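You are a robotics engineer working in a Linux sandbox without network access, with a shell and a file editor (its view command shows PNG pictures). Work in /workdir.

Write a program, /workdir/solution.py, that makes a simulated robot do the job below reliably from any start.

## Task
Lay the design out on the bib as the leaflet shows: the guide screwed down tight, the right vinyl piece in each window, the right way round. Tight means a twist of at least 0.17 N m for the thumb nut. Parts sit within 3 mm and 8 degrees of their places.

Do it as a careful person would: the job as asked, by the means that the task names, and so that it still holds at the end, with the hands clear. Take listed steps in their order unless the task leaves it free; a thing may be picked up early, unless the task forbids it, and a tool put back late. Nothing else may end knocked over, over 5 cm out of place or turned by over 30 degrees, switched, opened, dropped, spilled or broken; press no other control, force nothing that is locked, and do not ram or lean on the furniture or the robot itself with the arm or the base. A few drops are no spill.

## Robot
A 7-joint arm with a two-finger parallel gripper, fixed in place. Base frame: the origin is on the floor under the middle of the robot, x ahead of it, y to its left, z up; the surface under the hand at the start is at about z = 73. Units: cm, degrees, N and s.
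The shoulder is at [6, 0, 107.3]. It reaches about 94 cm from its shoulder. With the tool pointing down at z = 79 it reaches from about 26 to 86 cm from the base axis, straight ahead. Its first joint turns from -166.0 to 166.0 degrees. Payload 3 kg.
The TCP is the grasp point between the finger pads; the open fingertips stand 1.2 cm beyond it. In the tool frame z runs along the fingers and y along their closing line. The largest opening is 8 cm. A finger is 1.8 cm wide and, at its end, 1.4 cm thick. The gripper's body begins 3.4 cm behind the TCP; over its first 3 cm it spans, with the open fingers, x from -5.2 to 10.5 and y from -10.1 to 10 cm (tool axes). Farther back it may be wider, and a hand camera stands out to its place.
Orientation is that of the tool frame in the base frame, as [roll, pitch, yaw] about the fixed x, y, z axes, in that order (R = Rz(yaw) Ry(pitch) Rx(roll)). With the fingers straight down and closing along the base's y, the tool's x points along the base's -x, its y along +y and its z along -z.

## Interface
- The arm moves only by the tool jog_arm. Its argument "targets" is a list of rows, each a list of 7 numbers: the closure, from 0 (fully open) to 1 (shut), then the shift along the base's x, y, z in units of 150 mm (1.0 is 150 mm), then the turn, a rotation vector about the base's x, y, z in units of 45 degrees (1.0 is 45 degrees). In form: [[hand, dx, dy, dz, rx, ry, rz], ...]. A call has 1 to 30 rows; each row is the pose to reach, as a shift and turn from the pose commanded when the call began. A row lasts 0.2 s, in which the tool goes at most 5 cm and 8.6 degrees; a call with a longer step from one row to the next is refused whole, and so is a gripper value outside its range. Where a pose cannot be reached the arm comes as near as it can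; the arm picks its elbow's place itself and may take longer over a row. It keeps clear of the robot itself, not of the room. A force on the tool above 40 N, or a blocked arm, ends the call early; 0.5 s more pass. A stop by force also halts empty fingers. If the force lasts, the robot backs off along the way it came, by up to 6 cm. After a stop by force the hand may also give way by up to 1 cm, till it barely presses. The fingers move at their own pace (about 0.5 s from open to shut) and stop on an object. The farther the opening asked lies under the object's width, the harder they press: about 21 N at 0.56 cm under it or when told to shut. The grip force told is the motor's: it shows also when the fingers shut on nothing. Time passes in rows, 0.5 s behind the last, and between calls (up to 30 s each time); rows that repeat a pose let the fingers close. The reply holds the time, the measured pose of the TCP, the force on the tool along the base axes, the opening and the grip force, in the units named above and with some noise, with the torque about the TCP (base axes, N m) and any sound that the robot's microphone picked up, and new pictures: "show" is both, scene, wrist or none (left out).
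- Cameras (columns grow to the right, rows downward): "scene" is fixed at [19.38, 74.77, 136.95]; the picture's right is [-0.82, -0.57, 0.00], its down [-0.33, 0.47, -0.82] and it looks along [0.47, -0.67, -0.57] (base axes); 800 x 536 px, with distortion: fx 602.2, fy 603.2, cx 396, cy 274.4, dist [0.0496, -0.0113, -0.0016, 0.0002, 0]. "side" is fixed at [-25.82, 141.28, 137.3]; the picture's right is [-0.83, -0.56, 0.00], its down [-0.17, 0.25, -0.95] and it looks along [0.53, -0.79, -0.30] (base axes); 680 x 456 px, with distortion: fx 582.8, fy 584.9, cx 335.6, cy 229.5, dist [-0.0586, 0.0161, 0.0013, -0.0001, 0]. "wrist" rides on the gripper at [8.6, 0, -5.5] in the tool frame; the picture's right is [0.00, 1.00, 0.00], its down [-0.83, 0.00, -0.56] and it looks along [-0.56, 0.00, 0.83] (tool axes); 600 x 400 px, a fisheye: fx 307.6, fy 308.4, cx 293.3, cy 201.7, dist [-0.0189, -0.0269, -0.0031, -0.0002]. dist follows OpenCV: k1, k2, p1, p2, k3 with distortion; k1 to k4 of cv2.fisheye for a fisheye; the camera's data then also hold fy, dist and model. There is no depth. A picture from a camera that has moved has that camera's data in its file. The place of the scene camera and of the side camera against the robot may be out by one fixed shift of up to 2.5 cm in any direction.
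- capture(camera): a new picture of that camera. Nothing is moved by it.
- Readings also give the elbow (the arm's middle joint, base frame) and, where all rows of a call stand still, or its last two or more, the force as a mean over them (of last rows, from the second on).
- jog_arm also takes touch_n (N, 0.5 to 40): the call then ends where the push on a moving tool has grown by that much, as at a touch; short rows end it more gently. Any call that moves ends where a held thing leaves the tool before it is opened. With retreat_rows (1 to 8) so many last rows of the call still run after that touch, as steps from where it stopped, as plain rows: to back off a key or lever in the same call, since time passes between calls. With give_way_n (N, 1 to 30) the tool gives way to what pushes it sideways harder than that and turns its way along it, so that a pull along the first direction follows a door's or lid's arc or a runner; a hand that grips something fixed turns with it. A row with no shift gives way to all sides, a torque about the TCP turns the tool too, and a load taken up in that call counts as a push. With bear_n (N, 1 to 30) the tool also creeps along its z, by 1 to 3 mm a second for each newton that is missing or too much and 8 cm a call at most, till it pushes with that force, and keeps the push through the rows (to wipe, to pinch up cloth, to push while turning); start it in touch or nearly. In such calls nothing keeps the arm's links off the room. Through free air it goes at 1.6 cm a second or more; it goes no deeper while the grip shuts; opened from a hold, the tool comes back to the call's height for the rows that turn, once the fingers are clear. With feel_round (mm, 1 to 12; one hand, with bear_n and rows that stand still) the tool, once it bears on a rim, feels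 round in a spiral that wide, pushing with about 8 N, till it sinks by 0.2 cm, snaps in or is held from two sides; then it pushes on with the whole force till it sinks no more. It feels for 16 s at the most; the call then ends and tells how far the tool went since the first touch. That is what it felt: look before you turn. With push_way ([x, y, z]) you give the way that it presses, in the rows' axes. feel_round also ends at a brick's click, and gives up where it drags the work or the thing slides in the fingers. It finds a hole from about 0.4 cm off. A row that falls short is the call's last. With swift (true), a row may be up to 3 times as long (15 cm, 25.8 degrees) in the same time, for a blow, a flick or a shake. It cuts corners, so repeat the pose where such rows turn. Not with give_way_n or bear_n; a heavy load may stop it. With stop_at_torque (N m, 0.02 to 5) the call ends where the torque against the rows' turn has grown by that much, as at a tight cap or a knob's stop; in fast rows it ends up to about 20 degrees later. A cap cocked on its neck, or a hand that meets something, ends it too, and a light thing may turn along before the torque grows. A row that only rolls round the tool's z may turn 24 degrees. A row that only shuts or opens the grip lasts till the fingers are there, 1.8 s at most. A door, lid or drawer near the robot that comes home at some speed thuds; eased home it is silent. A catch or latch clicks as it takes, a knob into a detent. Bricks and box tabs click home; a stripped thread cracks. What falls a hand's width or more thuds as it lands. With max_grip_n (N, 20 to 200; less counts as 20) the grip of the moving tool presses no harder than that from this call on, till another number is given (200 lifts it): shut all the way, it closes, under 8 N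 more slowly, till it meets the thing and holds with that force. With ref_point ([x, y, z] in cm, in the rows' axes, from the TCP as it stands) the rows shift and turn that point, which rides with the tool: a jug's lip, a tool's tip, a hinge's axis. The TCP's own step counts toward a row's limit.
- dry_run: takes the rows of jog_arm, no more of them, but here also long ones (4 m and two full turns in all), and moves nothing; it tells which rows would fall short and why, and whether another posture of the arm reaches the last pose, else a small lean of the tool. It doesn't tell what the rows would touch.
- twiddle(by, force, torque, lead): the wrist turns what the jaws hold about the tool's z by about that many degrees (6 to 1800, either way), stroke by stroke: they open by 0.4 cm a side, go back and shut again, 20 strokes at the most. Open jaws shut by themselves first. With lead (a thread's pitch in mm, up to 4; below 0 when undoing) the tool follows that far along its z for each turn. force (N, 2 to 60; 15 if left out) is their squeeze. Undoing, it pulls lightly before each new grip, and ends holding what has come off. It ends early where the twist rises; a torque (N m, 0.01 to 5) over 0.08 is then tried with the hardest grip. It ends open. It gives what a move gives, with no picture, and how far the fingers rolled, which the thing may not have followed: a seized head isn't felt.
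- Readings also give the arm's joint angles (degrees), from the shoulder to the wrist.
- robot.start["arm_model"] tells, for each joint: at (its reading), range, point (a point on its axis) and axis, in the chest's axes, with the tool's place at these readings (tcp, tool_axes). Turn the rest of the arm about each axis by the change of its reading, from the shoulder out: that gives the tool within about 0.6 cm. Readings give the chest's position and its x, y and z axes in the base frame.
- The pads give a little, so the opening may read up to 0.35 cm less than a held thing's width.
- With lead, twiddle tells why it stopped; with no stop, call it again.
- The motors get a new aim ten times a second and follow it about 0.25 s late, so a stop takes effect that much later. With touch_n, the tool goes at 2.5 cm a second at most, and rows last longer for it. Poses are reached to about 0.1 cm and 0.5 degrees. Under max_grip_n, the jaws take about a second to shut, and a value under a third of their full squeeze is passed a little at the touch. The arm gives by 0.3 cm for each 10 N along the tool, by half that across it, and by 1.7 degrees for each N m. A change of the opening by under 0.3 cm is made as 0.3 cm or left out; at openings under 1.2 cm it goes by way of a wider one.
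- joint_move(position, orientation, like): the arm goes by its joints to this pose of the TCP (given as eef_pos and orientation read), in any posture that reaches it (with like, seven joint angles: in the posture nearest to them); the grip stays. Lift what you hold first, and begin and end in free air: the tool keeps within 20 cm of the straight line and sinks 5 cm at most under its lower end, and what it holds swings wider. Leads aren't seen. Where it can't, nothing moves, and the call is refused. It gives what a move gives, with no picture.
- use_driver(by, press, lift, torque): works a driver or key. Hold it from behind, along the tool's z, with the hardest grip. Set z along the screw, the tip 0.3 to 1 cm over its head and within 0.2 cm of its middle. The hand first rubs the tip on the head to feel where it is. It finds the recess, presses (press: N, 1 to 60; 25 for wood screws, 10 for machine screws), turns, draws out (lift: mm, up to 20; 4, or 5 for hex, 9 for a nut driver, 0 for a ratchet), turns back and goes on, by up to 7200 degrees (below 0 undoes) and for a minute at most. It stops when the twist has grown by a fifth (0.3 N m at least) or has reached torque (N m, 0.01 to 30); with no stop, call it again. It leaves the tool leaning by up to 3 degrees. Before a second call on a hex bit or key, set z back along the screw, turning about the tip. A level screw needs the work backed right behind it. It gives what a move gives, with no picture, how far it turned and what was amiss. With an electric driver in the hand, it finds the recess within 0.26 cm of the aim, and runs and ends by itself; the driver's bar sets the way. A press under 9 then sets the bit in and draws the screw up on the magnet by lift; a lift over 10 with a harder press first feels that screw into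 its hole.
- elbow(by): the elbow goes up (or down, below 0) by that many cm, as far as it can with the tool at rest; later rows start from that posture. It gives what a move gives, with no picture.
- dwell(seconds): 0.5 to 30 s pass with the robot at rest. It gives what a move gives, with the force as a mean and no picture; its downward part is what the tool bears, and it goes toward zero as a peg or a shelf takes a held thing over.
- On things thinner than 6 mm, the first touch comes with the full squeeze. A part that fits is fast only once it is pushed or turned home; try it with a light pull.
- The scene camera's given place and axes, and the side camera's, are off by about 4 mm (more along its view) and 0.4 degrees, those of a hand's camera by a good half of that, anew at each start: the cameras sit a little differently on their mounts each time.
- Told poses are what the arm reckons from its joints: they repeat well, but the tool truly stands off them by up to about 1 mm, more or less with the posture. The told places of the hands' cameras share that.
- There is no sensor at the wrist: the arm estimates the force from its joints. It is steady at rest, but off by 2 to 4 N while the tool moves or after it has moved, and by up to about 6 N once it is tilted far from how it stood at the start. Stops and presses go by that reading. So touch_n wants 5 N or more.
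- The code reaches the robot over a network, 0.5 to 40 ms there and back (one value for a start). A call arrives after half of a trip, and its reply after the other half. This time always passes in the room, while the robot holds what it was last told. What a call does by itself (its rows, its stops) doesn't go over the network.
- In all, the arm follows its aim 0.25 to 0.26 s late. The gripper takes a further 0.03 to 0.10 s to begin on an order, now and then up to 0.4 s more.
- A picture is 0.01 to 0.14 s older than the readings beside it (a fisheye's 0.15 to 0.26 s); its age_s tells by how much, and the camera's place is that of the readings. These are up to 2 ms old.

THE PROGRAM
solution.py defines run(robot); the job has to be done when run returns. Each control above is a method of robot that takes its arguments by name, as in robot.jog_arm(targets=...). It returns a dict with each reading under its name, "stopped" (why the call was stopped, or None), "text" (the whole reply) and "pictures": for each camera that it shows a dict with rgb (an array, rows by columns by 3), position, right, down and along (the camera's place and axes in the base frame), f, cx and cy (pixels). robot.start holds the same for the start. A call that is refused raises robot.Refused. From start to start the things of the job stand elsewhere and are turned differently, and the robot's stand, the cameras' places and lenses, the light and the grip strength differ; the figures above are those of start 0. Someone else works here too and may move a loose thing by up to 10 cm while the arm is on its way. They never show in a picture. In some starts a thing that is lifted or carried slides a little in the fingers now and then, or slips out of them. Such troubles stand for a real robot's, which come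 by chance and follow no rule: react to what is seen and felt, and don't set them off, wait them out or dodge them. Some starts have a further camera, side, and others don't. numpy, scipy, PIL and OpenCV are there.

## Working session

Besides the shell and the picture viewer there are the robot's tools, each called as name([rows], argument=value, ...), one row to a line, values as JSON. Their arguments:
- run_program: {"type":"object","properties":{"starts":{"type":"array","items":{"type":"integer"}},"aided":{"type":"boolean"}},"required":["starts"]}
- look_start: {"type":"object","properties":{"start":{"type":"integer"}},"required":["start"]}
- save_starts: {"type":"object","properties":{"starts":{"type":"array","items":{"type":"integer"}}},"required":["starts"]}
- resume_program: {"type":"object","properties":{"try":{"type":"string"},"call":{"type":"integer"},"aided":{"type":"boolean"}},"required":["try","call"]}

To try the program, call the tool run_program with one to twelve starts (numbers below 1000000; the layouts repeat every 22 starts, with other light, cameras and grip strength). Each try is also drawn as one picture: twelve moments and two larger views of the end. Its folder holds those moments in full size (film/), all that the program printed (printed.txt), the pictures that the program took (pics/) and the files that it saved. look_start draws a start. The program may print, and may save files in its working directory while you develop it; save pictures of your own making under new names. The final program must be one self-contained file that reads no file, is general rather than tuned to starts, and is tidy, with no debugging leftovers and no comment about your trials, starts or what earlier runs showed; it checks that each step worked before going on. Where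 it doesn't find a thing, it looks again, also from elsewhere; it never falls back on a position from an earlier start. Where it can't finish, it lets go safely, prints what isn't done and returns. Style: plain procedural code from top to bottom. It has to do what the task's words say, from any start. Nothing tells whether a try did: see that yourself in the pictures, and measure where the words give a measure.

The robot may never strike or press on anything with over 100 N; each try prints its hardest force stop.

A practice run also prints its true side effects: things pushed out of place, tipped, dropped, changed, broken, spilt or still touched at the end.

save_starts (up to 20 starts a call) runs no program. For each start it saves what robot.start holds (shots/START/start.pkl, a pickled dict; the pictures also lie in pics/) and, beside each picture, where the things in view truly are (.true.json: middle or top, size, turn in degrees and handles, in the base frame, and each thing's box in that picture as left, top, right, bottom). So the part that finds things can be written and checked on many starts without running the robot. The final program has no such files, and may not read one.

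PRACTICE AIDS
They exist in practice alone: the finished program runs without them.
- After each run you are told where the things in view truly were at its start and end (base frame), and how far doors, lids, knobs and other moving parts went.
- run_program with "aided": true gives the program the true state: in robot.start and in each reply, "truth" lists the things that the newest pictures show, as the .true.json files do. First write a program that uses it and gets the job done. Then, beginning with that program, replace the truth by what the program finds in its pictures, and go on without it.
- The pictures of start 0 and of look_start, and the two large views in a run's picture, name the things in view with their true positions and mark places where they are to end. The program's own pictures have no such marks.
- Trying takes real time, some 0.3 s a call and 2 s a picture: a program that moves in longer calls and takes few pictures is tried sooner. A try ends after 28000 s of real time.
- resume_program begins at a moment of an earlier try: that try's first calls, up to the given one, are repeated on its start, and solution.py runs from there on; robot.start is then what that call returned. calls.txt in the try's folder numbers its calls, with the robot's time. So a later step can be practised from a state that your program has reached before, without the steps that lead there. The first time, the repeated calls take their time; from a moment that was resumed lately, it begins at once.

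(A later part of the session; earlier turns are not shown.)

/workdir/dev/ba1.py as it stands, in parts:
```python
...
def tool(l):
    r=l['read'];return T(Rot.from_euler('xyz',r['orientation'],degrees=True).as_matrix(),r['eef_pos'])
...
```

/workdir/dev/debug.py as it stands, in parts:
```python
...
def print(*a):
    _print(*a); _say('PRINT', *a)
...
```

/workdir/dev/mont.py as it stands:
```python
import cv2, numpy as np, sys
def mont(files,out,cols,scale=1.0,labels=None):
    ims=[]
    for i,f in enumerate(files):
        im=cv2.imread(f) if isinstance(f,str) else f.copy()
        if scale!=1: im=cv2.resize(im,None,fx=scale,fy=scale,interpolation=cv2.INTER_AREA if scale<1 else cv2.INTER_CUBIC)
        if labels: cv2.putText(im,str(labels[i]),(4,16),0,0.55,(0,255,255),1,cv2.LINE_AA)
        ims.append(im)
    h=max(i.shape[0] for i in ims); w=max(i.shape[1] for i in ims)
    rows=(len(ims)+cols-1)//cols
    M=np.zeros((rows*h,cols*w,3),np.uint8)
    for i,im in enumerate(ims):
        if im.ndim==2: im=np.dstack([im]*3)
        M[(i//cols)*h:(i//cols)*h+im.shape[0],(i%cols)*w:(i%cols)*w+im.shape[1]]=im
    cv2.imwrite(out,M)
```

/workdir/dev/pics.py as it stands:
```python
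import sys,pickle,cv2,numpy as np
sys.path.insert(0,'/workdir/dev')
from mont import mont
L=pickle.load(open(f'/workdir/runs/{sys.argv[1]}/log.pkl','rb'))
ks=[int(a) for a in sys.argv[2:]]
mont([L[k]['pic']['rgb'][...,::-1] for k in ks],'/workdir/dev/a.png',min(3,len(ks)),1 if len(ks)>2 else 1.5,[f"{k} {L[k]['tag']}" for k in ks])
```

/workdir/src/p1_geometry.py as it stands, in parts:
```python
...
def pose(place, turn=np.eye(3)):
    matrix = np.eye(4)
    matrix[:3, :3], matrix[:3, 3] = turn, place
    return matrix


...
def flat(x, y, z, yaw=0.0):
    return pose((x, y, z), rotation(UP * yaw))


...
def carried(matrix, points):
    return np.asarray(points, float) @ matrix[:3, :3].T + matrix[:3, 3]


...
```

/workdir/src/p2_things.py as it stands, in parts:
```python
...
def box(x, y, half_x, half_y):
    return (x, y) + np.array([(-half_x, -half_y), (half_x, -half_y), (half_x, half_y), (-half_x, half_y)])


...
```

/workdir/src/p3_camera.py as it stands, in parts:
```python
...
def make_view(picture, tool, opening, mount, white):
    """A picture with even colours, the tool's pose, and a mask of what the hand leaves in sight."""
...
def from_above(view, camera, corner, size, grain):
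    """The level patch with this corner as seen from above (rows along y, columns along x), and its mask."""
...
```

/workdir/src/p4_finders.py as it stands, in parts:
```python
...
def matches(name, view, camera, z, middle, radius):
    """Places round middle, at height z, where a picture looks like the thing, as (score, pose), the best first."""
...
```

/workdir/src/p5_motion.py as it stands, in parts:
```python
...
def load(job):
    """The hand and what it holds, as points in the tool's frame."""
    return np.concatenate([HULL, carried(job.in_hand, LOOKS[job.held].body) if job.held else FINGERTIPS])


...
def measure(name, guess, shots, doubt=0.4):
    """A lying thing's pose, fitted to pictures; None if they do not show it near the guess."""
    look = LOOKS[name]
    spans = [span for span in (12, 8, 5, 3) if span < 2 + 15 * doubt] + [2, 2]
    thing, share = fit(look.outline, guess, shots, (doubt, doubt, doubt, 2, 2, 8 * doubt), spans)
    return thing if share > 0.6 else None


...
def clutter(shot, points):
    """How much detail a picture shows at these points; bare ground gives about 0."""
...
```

View /workdir/runs/066_start4417/film.png

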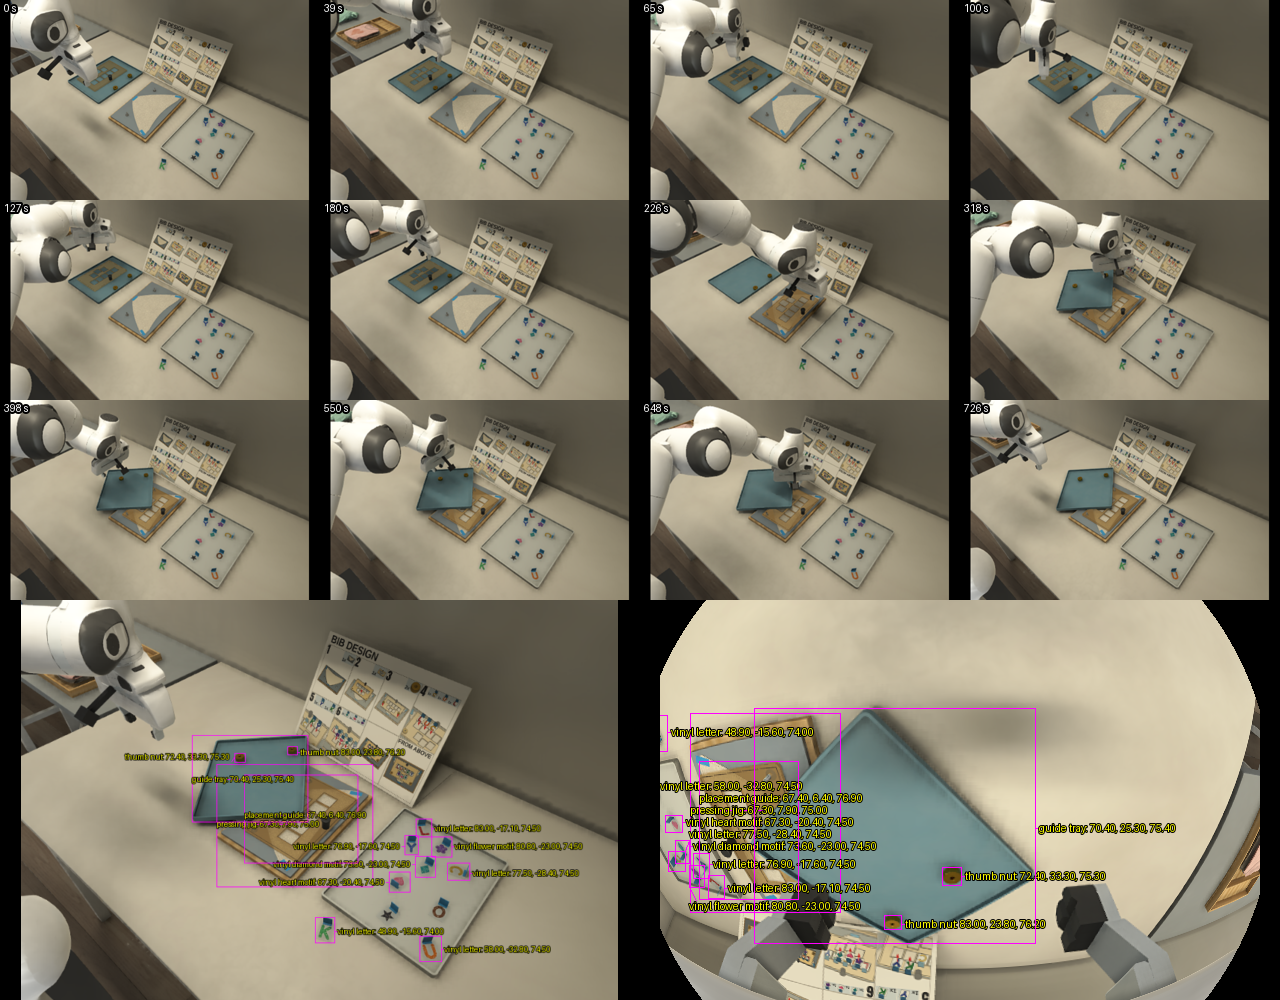

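```bash
cd /workdir; grep -v "     fit" runs/066_start4417/trace.txt | sed -n 9,90p | cut -c1-170; echo; grep -B4 -A4 "passed its limit" runs/066_start4418/trace.txt | grep -v "     fit" | cut -c1-260
```

```text
#5 call 22 get_bearings>survey [  62.     23.     99.95 -179.9   -10.2  -180.  ] w 8.0 q3 -7.5
#6 call 24 get_bearings>survey [  61.99   -4.99   99.98 -179.9   -10.2  -180.  ] w 8.0 q3 -17.1
#7 call 26 get_bearings>survey [  61.97  -33.01   99.94 -179.9   -10.2  -180.  ] w 8.0 q3 -26.3
== calibrate () call 26 clock 45.0
  POSTURE joint_move [-3.4, 17.6, -27.0, 116.6, 3.2, 56.5, -32.0]
#8 call 33 calibrate>find>look_at [  68.47   43.66   87.89 -180.     -9.8  -144.8 ] w 8.0 q3 17.0
#9 call 36 calibrate>look_at [  70.85   43.67   83.23 -179.9     0.1   125.3 ] w 8.0 q3 5.7
#10 call 39 calibrate>look_at [  67.54   46.04   84.69 -180.     17.8   155.2 ] w 8.0 q3 0.8
#11 call 42 calibrate>look_at [  65.77   41.89   89.3  -179.9   -17.8  -144.9 ] w 8.0 q3 16.9
#12 call 45 calibrate>look_at [  71.29   46.17   82.36 -180.      0.2  -134.8 ] w 8.0 q3 17.0
#13 call 48 calibrate>look_at [ 67.73  47.82  88.14 179.9  -19.8  -64.9 ] w 8.0 q3 15.7
#14 call 51 calibrate>look_at [ 70.87  43.15  84.84 179.9   15.1  -34.8 ] w 8.0 q3 32.8
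PRINT Mishap: the guide is no longer where it was.
  POSTURE joint_move [-20.0, 23.7, 52.8, 118.9, -6.1, 52.8, -109.9]
#15 call 59 calibrate>find>look_at [ 69.93  45.06  88.71 180.    -5.1  -84.6 ] w 8.0 q3 2.8
#16 call 62 calibrate>look_at [  71.06   43.77   83.29 -180.      0.1   125.5 ] w 8.0 q3 -17.4
#17 call 65 calibrate>look_at [ 67.84  46.16  84.74 180.    18.   155.2 ] w 8.0 q3 -22.4
#18 call 68 calibrate>look_at [  65.82   41.88   89.3   179.7   -18.   -144.6 ] w 8.0 q3 -3.6
#19 call 71 calibrate>look_at [  71.27   46.13   82.38 -180.      0.   -134.9 ] w 8.0 q3 -1.8
#20 call 74 calibrate>look_at [ 67.78  47.71  88.19 179.8  -20.   -64.7 ] w 8.0 q3 -1.0
#21 call 77 calibrate>look_at [  70.8    43.04   84.86 -179.8    15.1   -34.5 ] w 8.0 q3 17.8
#22 call 80 calibrate>look_at [ 69.12  44.12  83.32 179.8   -0.2   40.1 ] w 8.0 q3 20.1
  !! call 82 calibrate>look_at>travel>move None [-0.13  0.01  0.08] [-0.68, 0.03, 0.93] w 8.0 [ 58.3 141.3]
#23 call 83 calibrate>look_at [ 66.86  42.31  88.11 180.   -22.2   40.3 ] w 8.0 q3 21.0
== seat_guide () call 83 clock 149.3
  !! call 84 seat_guide>find>jaws>jaws None [-0.13  0.01  0.08] [-0.57, 0.07, 1.0] w 8.0 [ 58.3 141.3]
#24 call 88 seat_guide>find>look_at [  67.67    7.65   89.7   179.7   -10.   -172.3 ] w 8.0 q3 -17.9
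#25 call 91 seat_guide>look_at [ 67.48   9.05  87.84 179.7  -10.   -82.5 ] w 8.0 q3 -7.7
#26 call 95 seat_guide>pick_up>find>look_at [  68.5    43.4    89.18  179.6   -10.1  -144.6 ] w 8.0 q3 -6.8
  PLAN guide (180, 0, 0)
#27 call 99 seat_guide>pick_up [  69.91   38.4    81.1   179.7    -0.2  -179.5 ] w 3.39 q3 -13.1
#28 call 102 seat_guide>pick_up [  69.93   38.47   77.61  179.7    -0.2  -179.5 ] w 3.39 q3 -12.4
  !! call 104 seat_guide>pick_up>creep>creep stopped in row 18: the force on the tool changed by as much  [0.02 0.06 0.72] None w 3.38 [66.9 76. ]
  creep DOWN STOP [0.02 0.06 0.72] [-0.    0.1   0.11] None
#29 call 107 seat_guide>pick_up>check_hold [  69.94   38.45   76.58 -179.9    -0.1  -179.9 ] w 1.8 q3 -12.3
#30 call 110 seat_guide>check_hold [  67.74   -0.27   83.91 -179.7     0.2  -177.  ] w 1.8 q3 -17.4
#31 call 113 seat_guide>put>check_hold [  67.74   -0.27   80.9  -179.7     0.2  -177.1 ] w 1.8 q3 -16.0
  creep   [-0.01 -0.08 -0.08] [-0.36 -0.2  -0.23] [-0.21, -0.54, -0.88]
#32 call 115 seat_guide>put>check_hold [  67.73   -0.28   79.36 -179.7     0.2  -177.1 ] w 1.8 q3 -15.3
  creep   [-0.02  0.06  0.03] [ 0.25 -0.14 -0.2 ] [-0.63, -1.56, -1.12]
  creep DOWN  [ 0.05 -0.05  0.01] [-0.06  0.04  0.19] [0.3, -0.53, -0.16]
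#33 call 124 seat_guide>look_at [  69.05    6.47   88.6   179.8   -10.   -173.8 ] w 8.0 q3 -16.8
== fasten ((-10.2, -5.8),) call 124 clock 227.5
#34 call 128 fasten>find_stud>inspect>look_at [ 76.79  15.1   84.08 179.9   -4.3  -69.9 ] w 8.0 q3 0.9
#35 call 130 fasten>find_stud>inspect>look_at [  79.49   12.94   84.06  179.8    -4.   -169.7 ] w 8.0 q3 -14.6
#36 call 134 fasten>take_nut>pick_up>find>look_at [  68.71   31.4    84.25  180.    -10.   -153.4 ] w 8.0 q3 -9.5
#37 call 137 fasten>take_nut>pick_up>tell_ends>look_at [ 66.99  31.81  81.24 179.9   11.8  -90.2 ] w 8.0 q3 8.3
  RING 0.011
  PLAN nut (0, 0, 0)
#38 call 141 fasten>take_nut>pick_up [  66.61   30.73   81.14  179.9    -0.1  -179.5 ] w 3.28 q3 -16.5
#39 call 144 fasten>take_nut>pick_up [ 66.52  30.68  77.7  179.9   -0.1  180.  ] w 3.28 q3 -15.4
  creep DOWN  [ 0.04 -0.07 -0.02] [ 0.1   0.2  -0.06] [-0.4, -0.23, 0.48]
#40 call 149 fasten>take_nut>pick_up>check_hold [ 66.61  30.64  76.52 179.9   -0.2  179.7 ] w 2.77 q3 -16.0
#41 call 152 fasten>put>check_hold [  77.43   12.86   80.74  179.8    -0.6  -136.7 ] w 2.78 q3 -10.8
  !! call 153 fasten>put>creep>creep None [-0.09  0.08  0.09] [-4.28, -0.34, 3.09] w 2.76 [64.6 12.5]
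  creep   [-0.09  0.08  0.09] [ 0.2  -0.41  0.59] [-4.28, -0.34, 3.09]
#42 call 154 fasten>put>check_hold [  77.32   12.86   79.55 -179.7    -1.2  -136.4 ] w 2.76 q3 -11.0
PRINT Mishap: the guide is no longer where it was.
  !! call 155 let_go>travel>move None [ 0.06 -0.05 -0.17] [-1.55, -1.14, -3.53] w 2.77 [64.2 11.9]
  !! call 158 let_go>creep>creep stopped in row 6: the force on the tool changed by as much a [0.1  0.07 1.64] None w 2.42 [60.2 72.1]
  creep DOWN STOP [0.1  0.07 1.64] [ 0.1  0.4 -0.3] None
#43 call 165 fasten>find_stud>inspect>look_at [  75.48   14.11   84.02 -179.7    -3.7   -24.9 ] w 8.0 q3 8.1
#44 call 167 fasten>find_stud>inspect>look_at [  78.84   14.46   84.04 -179.9    -3.6  -124.7 ] w 8.0 q3 -10.0
#45 call 171 fasten>take_nut>pick_up>find>look_at [  67.09   32.04   84.43 -179.9    -4.9   -93.4 ] w 8.0 q3 -4.9
#46 call 174 fasten>take_nut>pick_up>tell_ends>look_at [  66.99   31.84   82.81 -180.     12.4   -90.2 ] w 8.0 q3 6.4
  RING 0.008
  PLAN nut (70, 0, 0)
#47 call 178 fasten>take_nut>pick_up [  66.63   30.84   82.38 -180.      0.2  -110.2 ] w 3.33 q3 -5.3
#48 call 181 fasten>take_nut>pick_up [  66.67   30.76   78.88 -180.      0.2  -110.2 ] w 3.33 q3 -5.9
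  creep DOWN  [-0.    0.02 -0.01] [ 0.19 -0.07 -0.13] [0.16, -0.76, 1.19]
#49 call 186 fasten>take_nut>pick_up>check_hold [  66.66   30.85   77.84  180.      0.2  -109.2 ] w 2.42 q3 -5.4
#50 call 189 fasten>put>check_hold [  77.38   12.93   80.72  179.7     4.4  -127.1 ] w 2.42 q3 -8.4
  creep   [ 0.02  0.02 -0.03] [-0.23 -0.1  -0.08] [-1.27, -0.48, 0.73]
#51 call 191 fasten>put>check_hold [  77.38   12.95   79.24  179.7     4.4  -127.1 ] w 2.42 q3 -8.1
PRINT Mishap: the guide is no longer where it was.
  creep DOWN  [ 0.01 -0.01  0.04] [0.07 0.19 0.1 ] [-0.79, -0.68, 2.04]
#52 call 202 fasten>find_stud>inspect>look_at [  78.49   14.76   84.12 -180.     -4.   -114.8 ] w 8.0 q3 -10.8
#53 call 204 fasten>find_stud>inspect>look_at [ 78.92  11.36  84.1  179.8   -4.   145.2 ] w 8.0 q3 -23.0
#54 call 208 fasten>take_nut>pick_up>find>look_at [ 67.49  29.79  85.91 179.7   -5.   146.9 ] w 8.0 q3 -22.3
#55 call 211 fasten>take_nut>pick_up>tell_ends>look_at [ 67.    31.91  82.7  179.9   11.9  -90.3 ] w 8.0 q3 4.1
  RING 0.006
PRINT Mishap: the nut is no longer where it was.

  creep   [-0.03 -0.04  0.01] [0.2  0.31 0.1 ] [-1.55, -0.35, 2.88]
  !! call 387 lay_piece>put>creep>creep stopped in row 6: the force on the tool passed its limit at  [0.02 0.05 0.  ] [-5.29, 1.58, 8.83] w 0.03 [ 42.5 144.7]
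  creep DOWN STOP [0.02 0.05 0.  ] [-0.09  0.    0.1 ] [-5.29, 1.58, 8.83]
#87 call 390 lay_piece [ 55.79  -7.28  79.87 180.     0.3    1.4 ] w 0.64 q3 14.8
#88 call 394 lay_piece>inspect>look_at [ 55.67  -2.77  82.82 179.9   -4.2  -86.3 ] w 7.97 q3 0.1
#89 call 396 lay_piece>inspect>look_at [  58.5    -6.15   82.77 -179.9    -4.    173.5 ] w 7.97 q3 -15.3
```

```bash
cd /workdir; python dev/pics.py 066_start4417 36 37 38 39 40 41; grep -B12 -A3 "passed its limit" runs/066_start4418/trace.txt | cut -c1-200
```

```text
#84 call 377 lay_piece>pick_up>check_hold [  58.97  -25.55   76.96  179.8     0.1  -157.2 ] w 0.03 q3 -14.9
     fit piece check_hold 1 q 1.00 [   0.04   -1.71    1.99 -179.98   -0.19 -179.94] d [0.01 0.02 0.02] [-0.22  0.09  0.01]
     fit piece check_hold 1 q 1.00 [  -0.     -1.72    2.04  179.94   -0.16 -179.91] d [-0.04  0.01  0.06] [-0.14  0.06  0.04]
#85 call 383 lay_piece>put>check_hold [  55.71   -7.37   79.69 -179.6    -0.1     1.4 ] w 0.03 q3 14.8
     fit piece check_hold 1 q 1.00 [   0.04   -1.71    2.   -179.92   -0.39  180.  ] d [-0.  0.  0.] [-0.06  0.2  -0.06]
     fit piece check_hold 1 q 1.00 [  -0.     -1.72    2.03  179.98   -0.36 -179.94] d [-0.04 -0.01  0.04] [ 0.04  0.16 -0.  ]
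  creep   [0.   0.06 0.05] [ 0.34 -0.48  0.01] [-1.61, -0.51, 3.15]
#86 call 385 lay_piece>put>check_hold [  55.74   -7.31   78.19 -179.6    -0.1     1.4 ] w 0.03 q3 13.6
     fit piece check_hold 1 q 1.00 [   0.04   -1.71    2.   -179.91   -0.29  179.98] d [-0. -0.  0.] [-0.08  0.1  -0.08]
     fit piece check_hold 1 q 1.00 [   0.01   -1.72    2.02 -179.97   -0.24 -180.  ] d [-0.03 -0.01  0.03] [-0.02  0.04 -0.05]
     fit guide remeasure_guide 1 q 0.95 [  59.28   -3.66   75.73    0.01   -0.03 -178.68] d [0.   0.01 0.04] [-0.01  0.03 -0.06]
  creep   [-0.03 -0.04  0.01] [0.2  0.31 0.1 ] [-1.55, -0.35, 2.88]
  !! call 387 lay_piece>put>creep>creep stopped in row 6: the force on the tool passed its limit at  [0.02 0.05 0.  ] [-5.29, 1.58, 8.83] w 0.03 [ 42.5 144.7]
  creep DOWN STOP [0.02 0.05 0.  ] [-0.09  0.    0.1 ] [-5.29, 1.58, 8.83]
#87 call 390 lay_piece [ 55.79  -7.28  79.87 180.     0.3    1.4 ] w 0.64 q3 14.8
#88 call 394 lay_piece>inspect>look_at [ 55.67  -2.77  82.82 179.9   -4.2  -86.3 ] w 7.97 q3 0.1
```

View /workdir/dev/a.png

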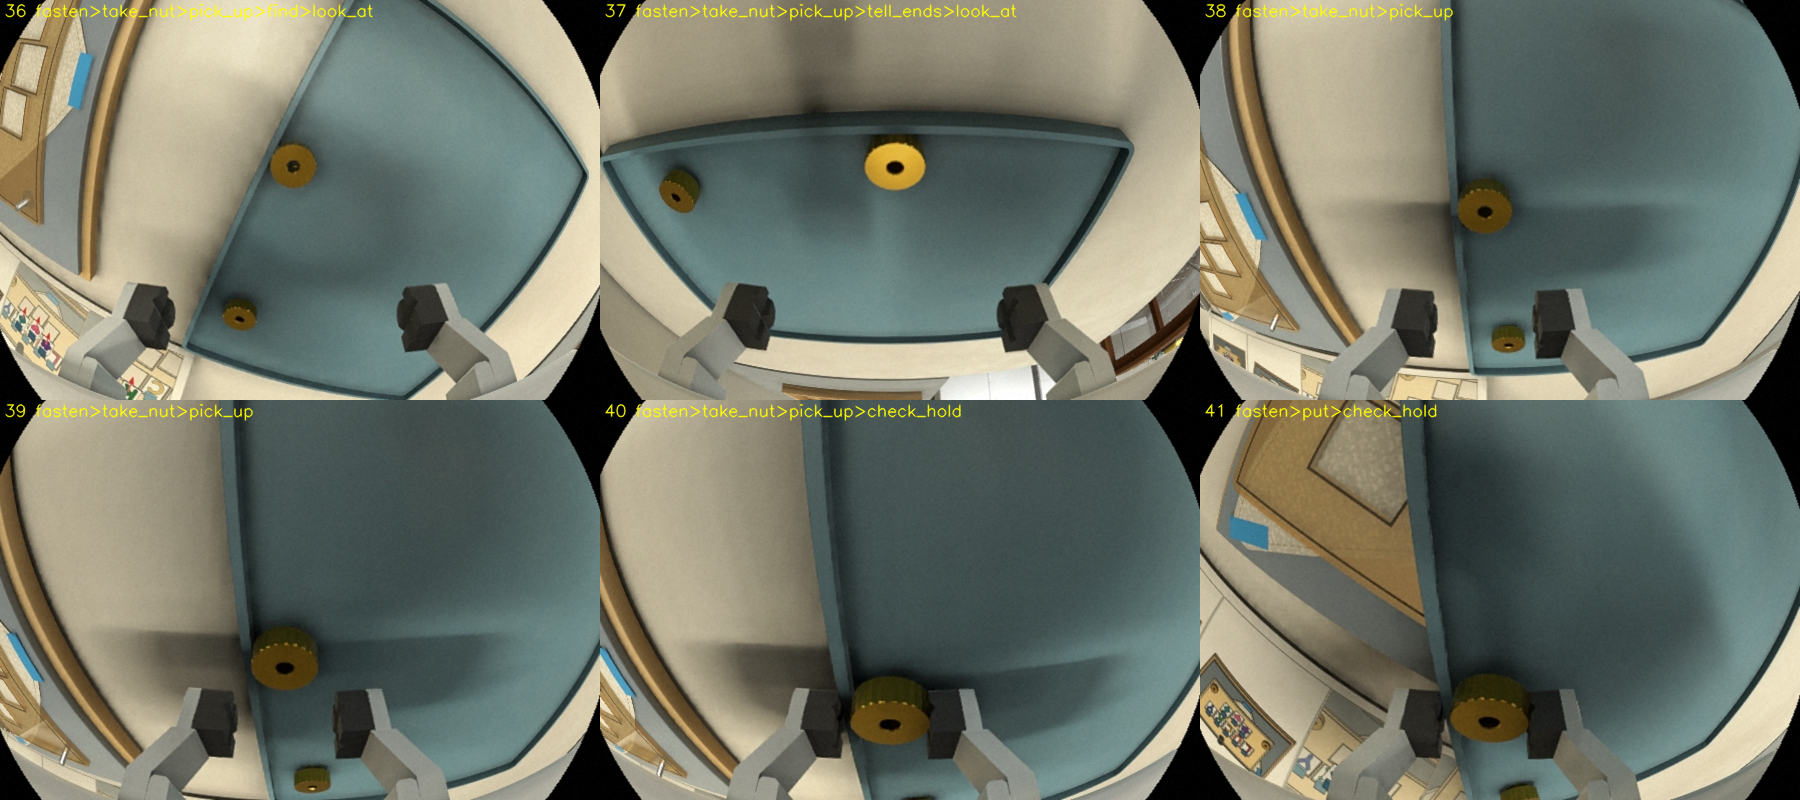

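```bash
cd /workdir; python - <<'E'
import glob,re,collections
W=collections.defaultdict(collections.Counter)
for f in sorted(glob.glob('runs/0[3-6]*/trace.txt')):
    name=None
    for l in open(f):
        m=re.match(r'  PLAN (\w+)',l)
        if m: name=m.group(1); name=name if name in('nut','guide') else 'piece'; plan=l.strip()
        if 'pick_up>check_hold' in l and l.startswith('#'):
            w=float(re.search(r' w ([-\d.]+)',l).group(1)); W[name][round(w,1)]+=1
            if (name=='piece' and w>0.12) or (name=='nut' and abs(w-2.42)>0.08): print(f,plan,w)
        if 'passed its limit' in l and '!!' in l: print(f,l[:150].strip())
for k in W: print(k,sorted(W[k].items()))
E
grep -n "def clutter" -A8 src/*.py | head -3; ls runs | wc -l; du -sh runs; df -h /workdir | tail -1
```

```text
runs/033_start110/trace.txt PLAN nut (10, 9) 2.32
runs/041_start208/trace.txt PLAN nut (90, 0, 0) 0.0
runs/042_start215/trace.txt PLAN nut (0, 0, 0) 2.76
runs/052_start2201/trace.txt PLAN nut (50, 24, 0) 2.34
runs/052_start2201/trace.txt PLAN nut (90, 0, 0) 2.34
runs/053_start2212/trace.txt PLAN nut (10, 3, 0) 2.32
runs/053_start2217/trace.txt PLAN nut (30, 3, 0) 2.34
runs/053_start2219/trace.txt PLAN nut (50, 0, 0) 2.34
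runs/054_start307/trace.txt PLAN nut (100, 24, 0) 2.34
runs/055_start307/trace.txt PLAN nut (180, 9, 0) 1.39
runs/056_start307/trace.txt PLAN nut (180, 9, 0) 1.39
runs/066_start4417/trace.txt PLAN nut (0, 0, 0) 2.77
runs/066_start4418/trace.txt !! call 387 lay_piece>put>creep>creep stopped in row 6: the force on the tool passed its limit at  [0.02 0.05 0.  ] [-5.29, 1.58, 8.83] w 0.03 [ 42.
guide [(1.8, 79), (2.1, 4)]
nut [(0.0, 1), (1.4, 2), (2.3, 7), (2.4, 199), (2.5, 1), (2.8, 2)]
piece [(0.0, 448), (0.1, 162)]
None [(2.4, 1)]
src/p5_motion.py:221:def clutter(shot, points):
src/p5_motion.py-222-    """How much detail a picture shows at these points; bare ground gives about 0."""
src/p5_motion.py-223-    view, camera = shot
166
15G	runs
/dev/vda        252G   17G   65G  21% /
```

```bash
cd /workdir; grep -v "     fit" runs/042_start215/trace.txt | grep -B6 -A8 "w 2.76" | head -24 | cut -c1-150; cat runs/042_start215/printed.txt | head; ls dev | tr '\n' ' '; python - <<'E'
import pickle
L=pickle.load(open('runs/066_start4417/log.pkl','rb'))
print(L[36].keys(), L[36]['read'].keys())
E
```

```text
#42 call 165 fasten>pick_up>find>look_at [  77.57   14.08   84.79 -179.9    -4.9  -109.8 ] w 7.97 q3 2.2
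#43 call 169 fasten>pick_up>find>look_at [  77.75   33.17   83.99 -180.     -5.3   -96.3 ] w 7.97 q3 5.6
  PLAN nut (0, 0, 0)
#44 call 173 fasten>pick_up [  66.5    30.52   81.11 -179.9     0.    179.9 ] w 3.31 q3 -6.9
#45 call 176 fasten>pick_up [  66.5    30.54   77.64 -179.9     0.    179.9 ] w 3.31 q3 -6.3
  creep DOWN  [-0.    0.02 -0.02] [-0.1   0.   -0.39] [-0.69, -1.39, 1.49]
#46 call 181 fasten>pick_up>check_hold [  66.5    30.6    76.51 -179.8     0.    179.2 ] w 2.76 q3 -6.3
  !! call 182 fasten>put>put>travel>move None [-0.02 -0.01 -0.16] [-0.89, 0.06, -3.33] w 2.78 [-12.  73.]
#47 call 184 fasten>put>put>check_hold [  77.33   12.74   80.77  179.6    -0.5  -136.7 ] w 2.76 q3 0.8
  !! call 185 fasten>put>put>creep>creep None [0.22 0.06 1.2 ] [-4.85, 1.15, 18.83] w 2.76 [-7.  12.3]
  creep   [0.22 0.06 1.2 ] [ 0.06 -0.8   0.49] [-4.85, 1.15, 18.83]
#48 call 186 fasten>put>put>check_hold [  77.62   12.82   80.56 -179.4    -0.1  -136.5 ] w 2.76 q3 0.5
PRINT Mishap: the guide is no longer where it was.
  !! call 187 let_go>travel>move None [-0.23 -0.08 -1.2 ] [-0.79, 0.59, 0.0] w 2.33 [-12.   72.7]
  !! call 190 let_go>creep>creep stopped in row 13: the force on the tool changed by as much  [-0.03  0.06  0.68] None w 2.33 [-11.2  72.7]
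  creep DOWN STOP [-0.03  0.06  0.68] [ 0.1  0.3 -0.1] None
#49 call 197 fasten>find_stud>inspect>look_at [  78.25   15.06   83.82 -179.9    -3.8  -115.1 ] w 7.99 q3 1.8
#50 call 199 fasten>find_stud>inspect>look_at [ 79.34  11.5   83.81 180.    -3.8  145.2 ] w 7.99 q3 -12.0
#51 call 203 fasten>pick_up>find>look_at [  67.82   30.06   84.26 -179.9    -4.6   146.9 ] w 7.99 q3 -10.8
  PLAN nut (90, 0, 0)
Mishap: the guide is not in the fingers.
Mishap: the nut is not in the fingers.
Mishap: the guide is no longer where it was.
Mishap: the nut is no longer where it was.
Mishap: the arm does not get the nut over its place.
Mishap: the nut does not go down into its place.
Mishap: the nut does not sit on its stud.
Mishap: the nut is no longer where it was.
Mishap: the arm does not get the nut over its place.
Stopped, as it went wrong eight times. Not done: nut 1, nut 2, the L, the U, the C, the K, the Y, the flower, the heart, the diamond, the last look
a.png anew.py b.png ba1.py before_tidy.py c.png cal0.py data.py debug.py digest.py downs.py drops.py exp_open.py f1.py feas.py feas2.py geo.py glyphs.pkl jigmove.py jigortho.npy leaf.py leaf2.py m0.png m1.png m2.png m3.png mont.py mounts.pkl mounts16.pkl o1.py o2.py o3.py o4.py pics.py poses.pkl pt.pkl seg.py show.py slides.py t1.py t10.py t11.py t12.py t13.py t14.py t15.py t16.py t17.py t18.py t19.py t2.py t20.py t21.py t22.py t23.py t24.py t25.py t26.py t27.py t28.py t29.py t3.py t30.py t31.py t32.py t4.py t41.pkl t41.py t41b.py t41c.py t41d.py t5.py t50.py t51.py t52.py t53.py t54.py t55.py t56.py t6.py t7.py t8.py t9.py tab.py trace.txt tw.py vis.py x1.py x10.py x2.py x3.py x4.py x5.py x6.py x7.py x8.py x9.py xlib.py xmove.py y1.py y2.py y3.py y4.py y5_body.py ylib.py dict_keys(['tag', 'pic', 'read', 'truth', 'mount', 'white',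 'held', 'in_hand']) dict_keys(['stopped', 'text', 'clock', 'eef_pos', 'orientation', 'ft_force', 'mean force', 'moment', 'grip_width', 'finger_force', 'joint angles', 'elbow', "joints allow a turn about the tool's z of", 'chest position', 'chest axes'])
```

```bash
cd /workdir; cat > dev/z1.py <<'E'
import sys,glob,pickle,cv2,numpy as np
sys.path.insert(0,'/workdir'); import final_060 as S
from scipy.spatial.transform import Rotation
out=[]
for f in sorted(glob.glob('runs/0[4-6]*/log.pkl')):
    if any(f.startswith('runs/%03d'%k) for k in range(54,60)): continue
    try: L=pickle.load(open(f,'rb'))
    except Exception: continue
    for k,e in enumerate(L[:-3]):
        if e['tag'].startswith('fasten') and e['tag'].endswith('pick_up>find>look_at') and not L[k+1]['tag'].endswith('find>look_at'):
            nxt=[x for x in L[k+1:k+4] if x['tag'].endswith('pick_up')]
            if not nxt: continue
            r=e['read']; tool=S.pose(r['eef_pos'],Rotation.from_euler('xyz',r['orientation'],degrees=True).as_matrix())
            v=S.make_view(e['pic'],tool,r['grip_width'],e['mount'],e['white']); shot=(v,tool@e['mount'])
            p=np.array(nxt[-1]['read']['eef_pos'])
            m=S.matches('nut',v,shot[1],73.3,p,2.5)
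            if not m: continue
            t=S.measure('nut',m[0][1],[shot],0.7)
            if t is None: continue
            out.append((f[5:-8],k,t,shot,nxt[-1]['read']['orientation']))
pickle.dump(out,open('dev/nutshots.pkl','wb')); print(len(out))
E
python dev/z1.py; cat > dev/z2.py <<'E'
import sys,pickle,cv2,numpy as np
from itertools import product
sys.path.insert(0,'/workdir'); sys.path.insert(0,'/workdir/dev'); import final_060 as S
from mont import mont
D=pickle.load(open('dev/nutshots.pkl','rb'))
old=np.array([(x, side * y, 0) for x, y, side in product((-1, 0, 1), np.arange(1.9, 3.4, 0.1), (-1, 1))])
new=np.array([(x, y, 0) for x, y in product((-1, 0, 1), np.arange(-3.3, 3.35, 0.1)) if np.hypot(x, y) > 1.55])
ims=[];names=[];seen=[]
for name,k,t,shot,o in D:
    T=np.arange(0,180,10)
    c=[np.array([400*S.clutter(shot,S.carried(S.flat(*t[:3,3],a),P)) for a in T]) for P in (old,new)]
    if np.ptp(c[1])<1.5: continue
    if sum(np.linalg.norm(t[:2,3]-s)<0.5 for s in seen)>=(4 if name[-4:] in('4417','t215','2217') else 1): continue
    seen.append(t[:2,3])
    rgb,_=S.from_above(shot[0],shot[1],t[:3,3]+(-5,-5,0),(10,10),0.04)
    im=np.ascontiguousarray(np.clip(rgb[...,::-1],0,255).astype(np.uint8))
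    for cc,col in zip(c,((0,0,255),(0,255,0))):
        a=T[cc.argmin()]
        for s in (-1,1):
            q=S.carried(S.flat(0,0,0,a),np.c_[S.box(0,s*2.35,.9,.7),np.zeros(4)])[:,:2]
            cv2.polylines(im,[np.rint((q+5)/.04).astype(np.int32)],True,col,1)
        cv2.polylines(im,[np.c_[T*1.4,248-cc*10].astype(np.int32)],False,col,1)
    ims.append(im);names.append(name[-9:]+' %.1f'%np.ptp(c[1]))
print(len(ims))
mont(ims[:35],'dev/a.png',7,1,names[:35])
E
python dev/z2.py
```

```text
110
57
```

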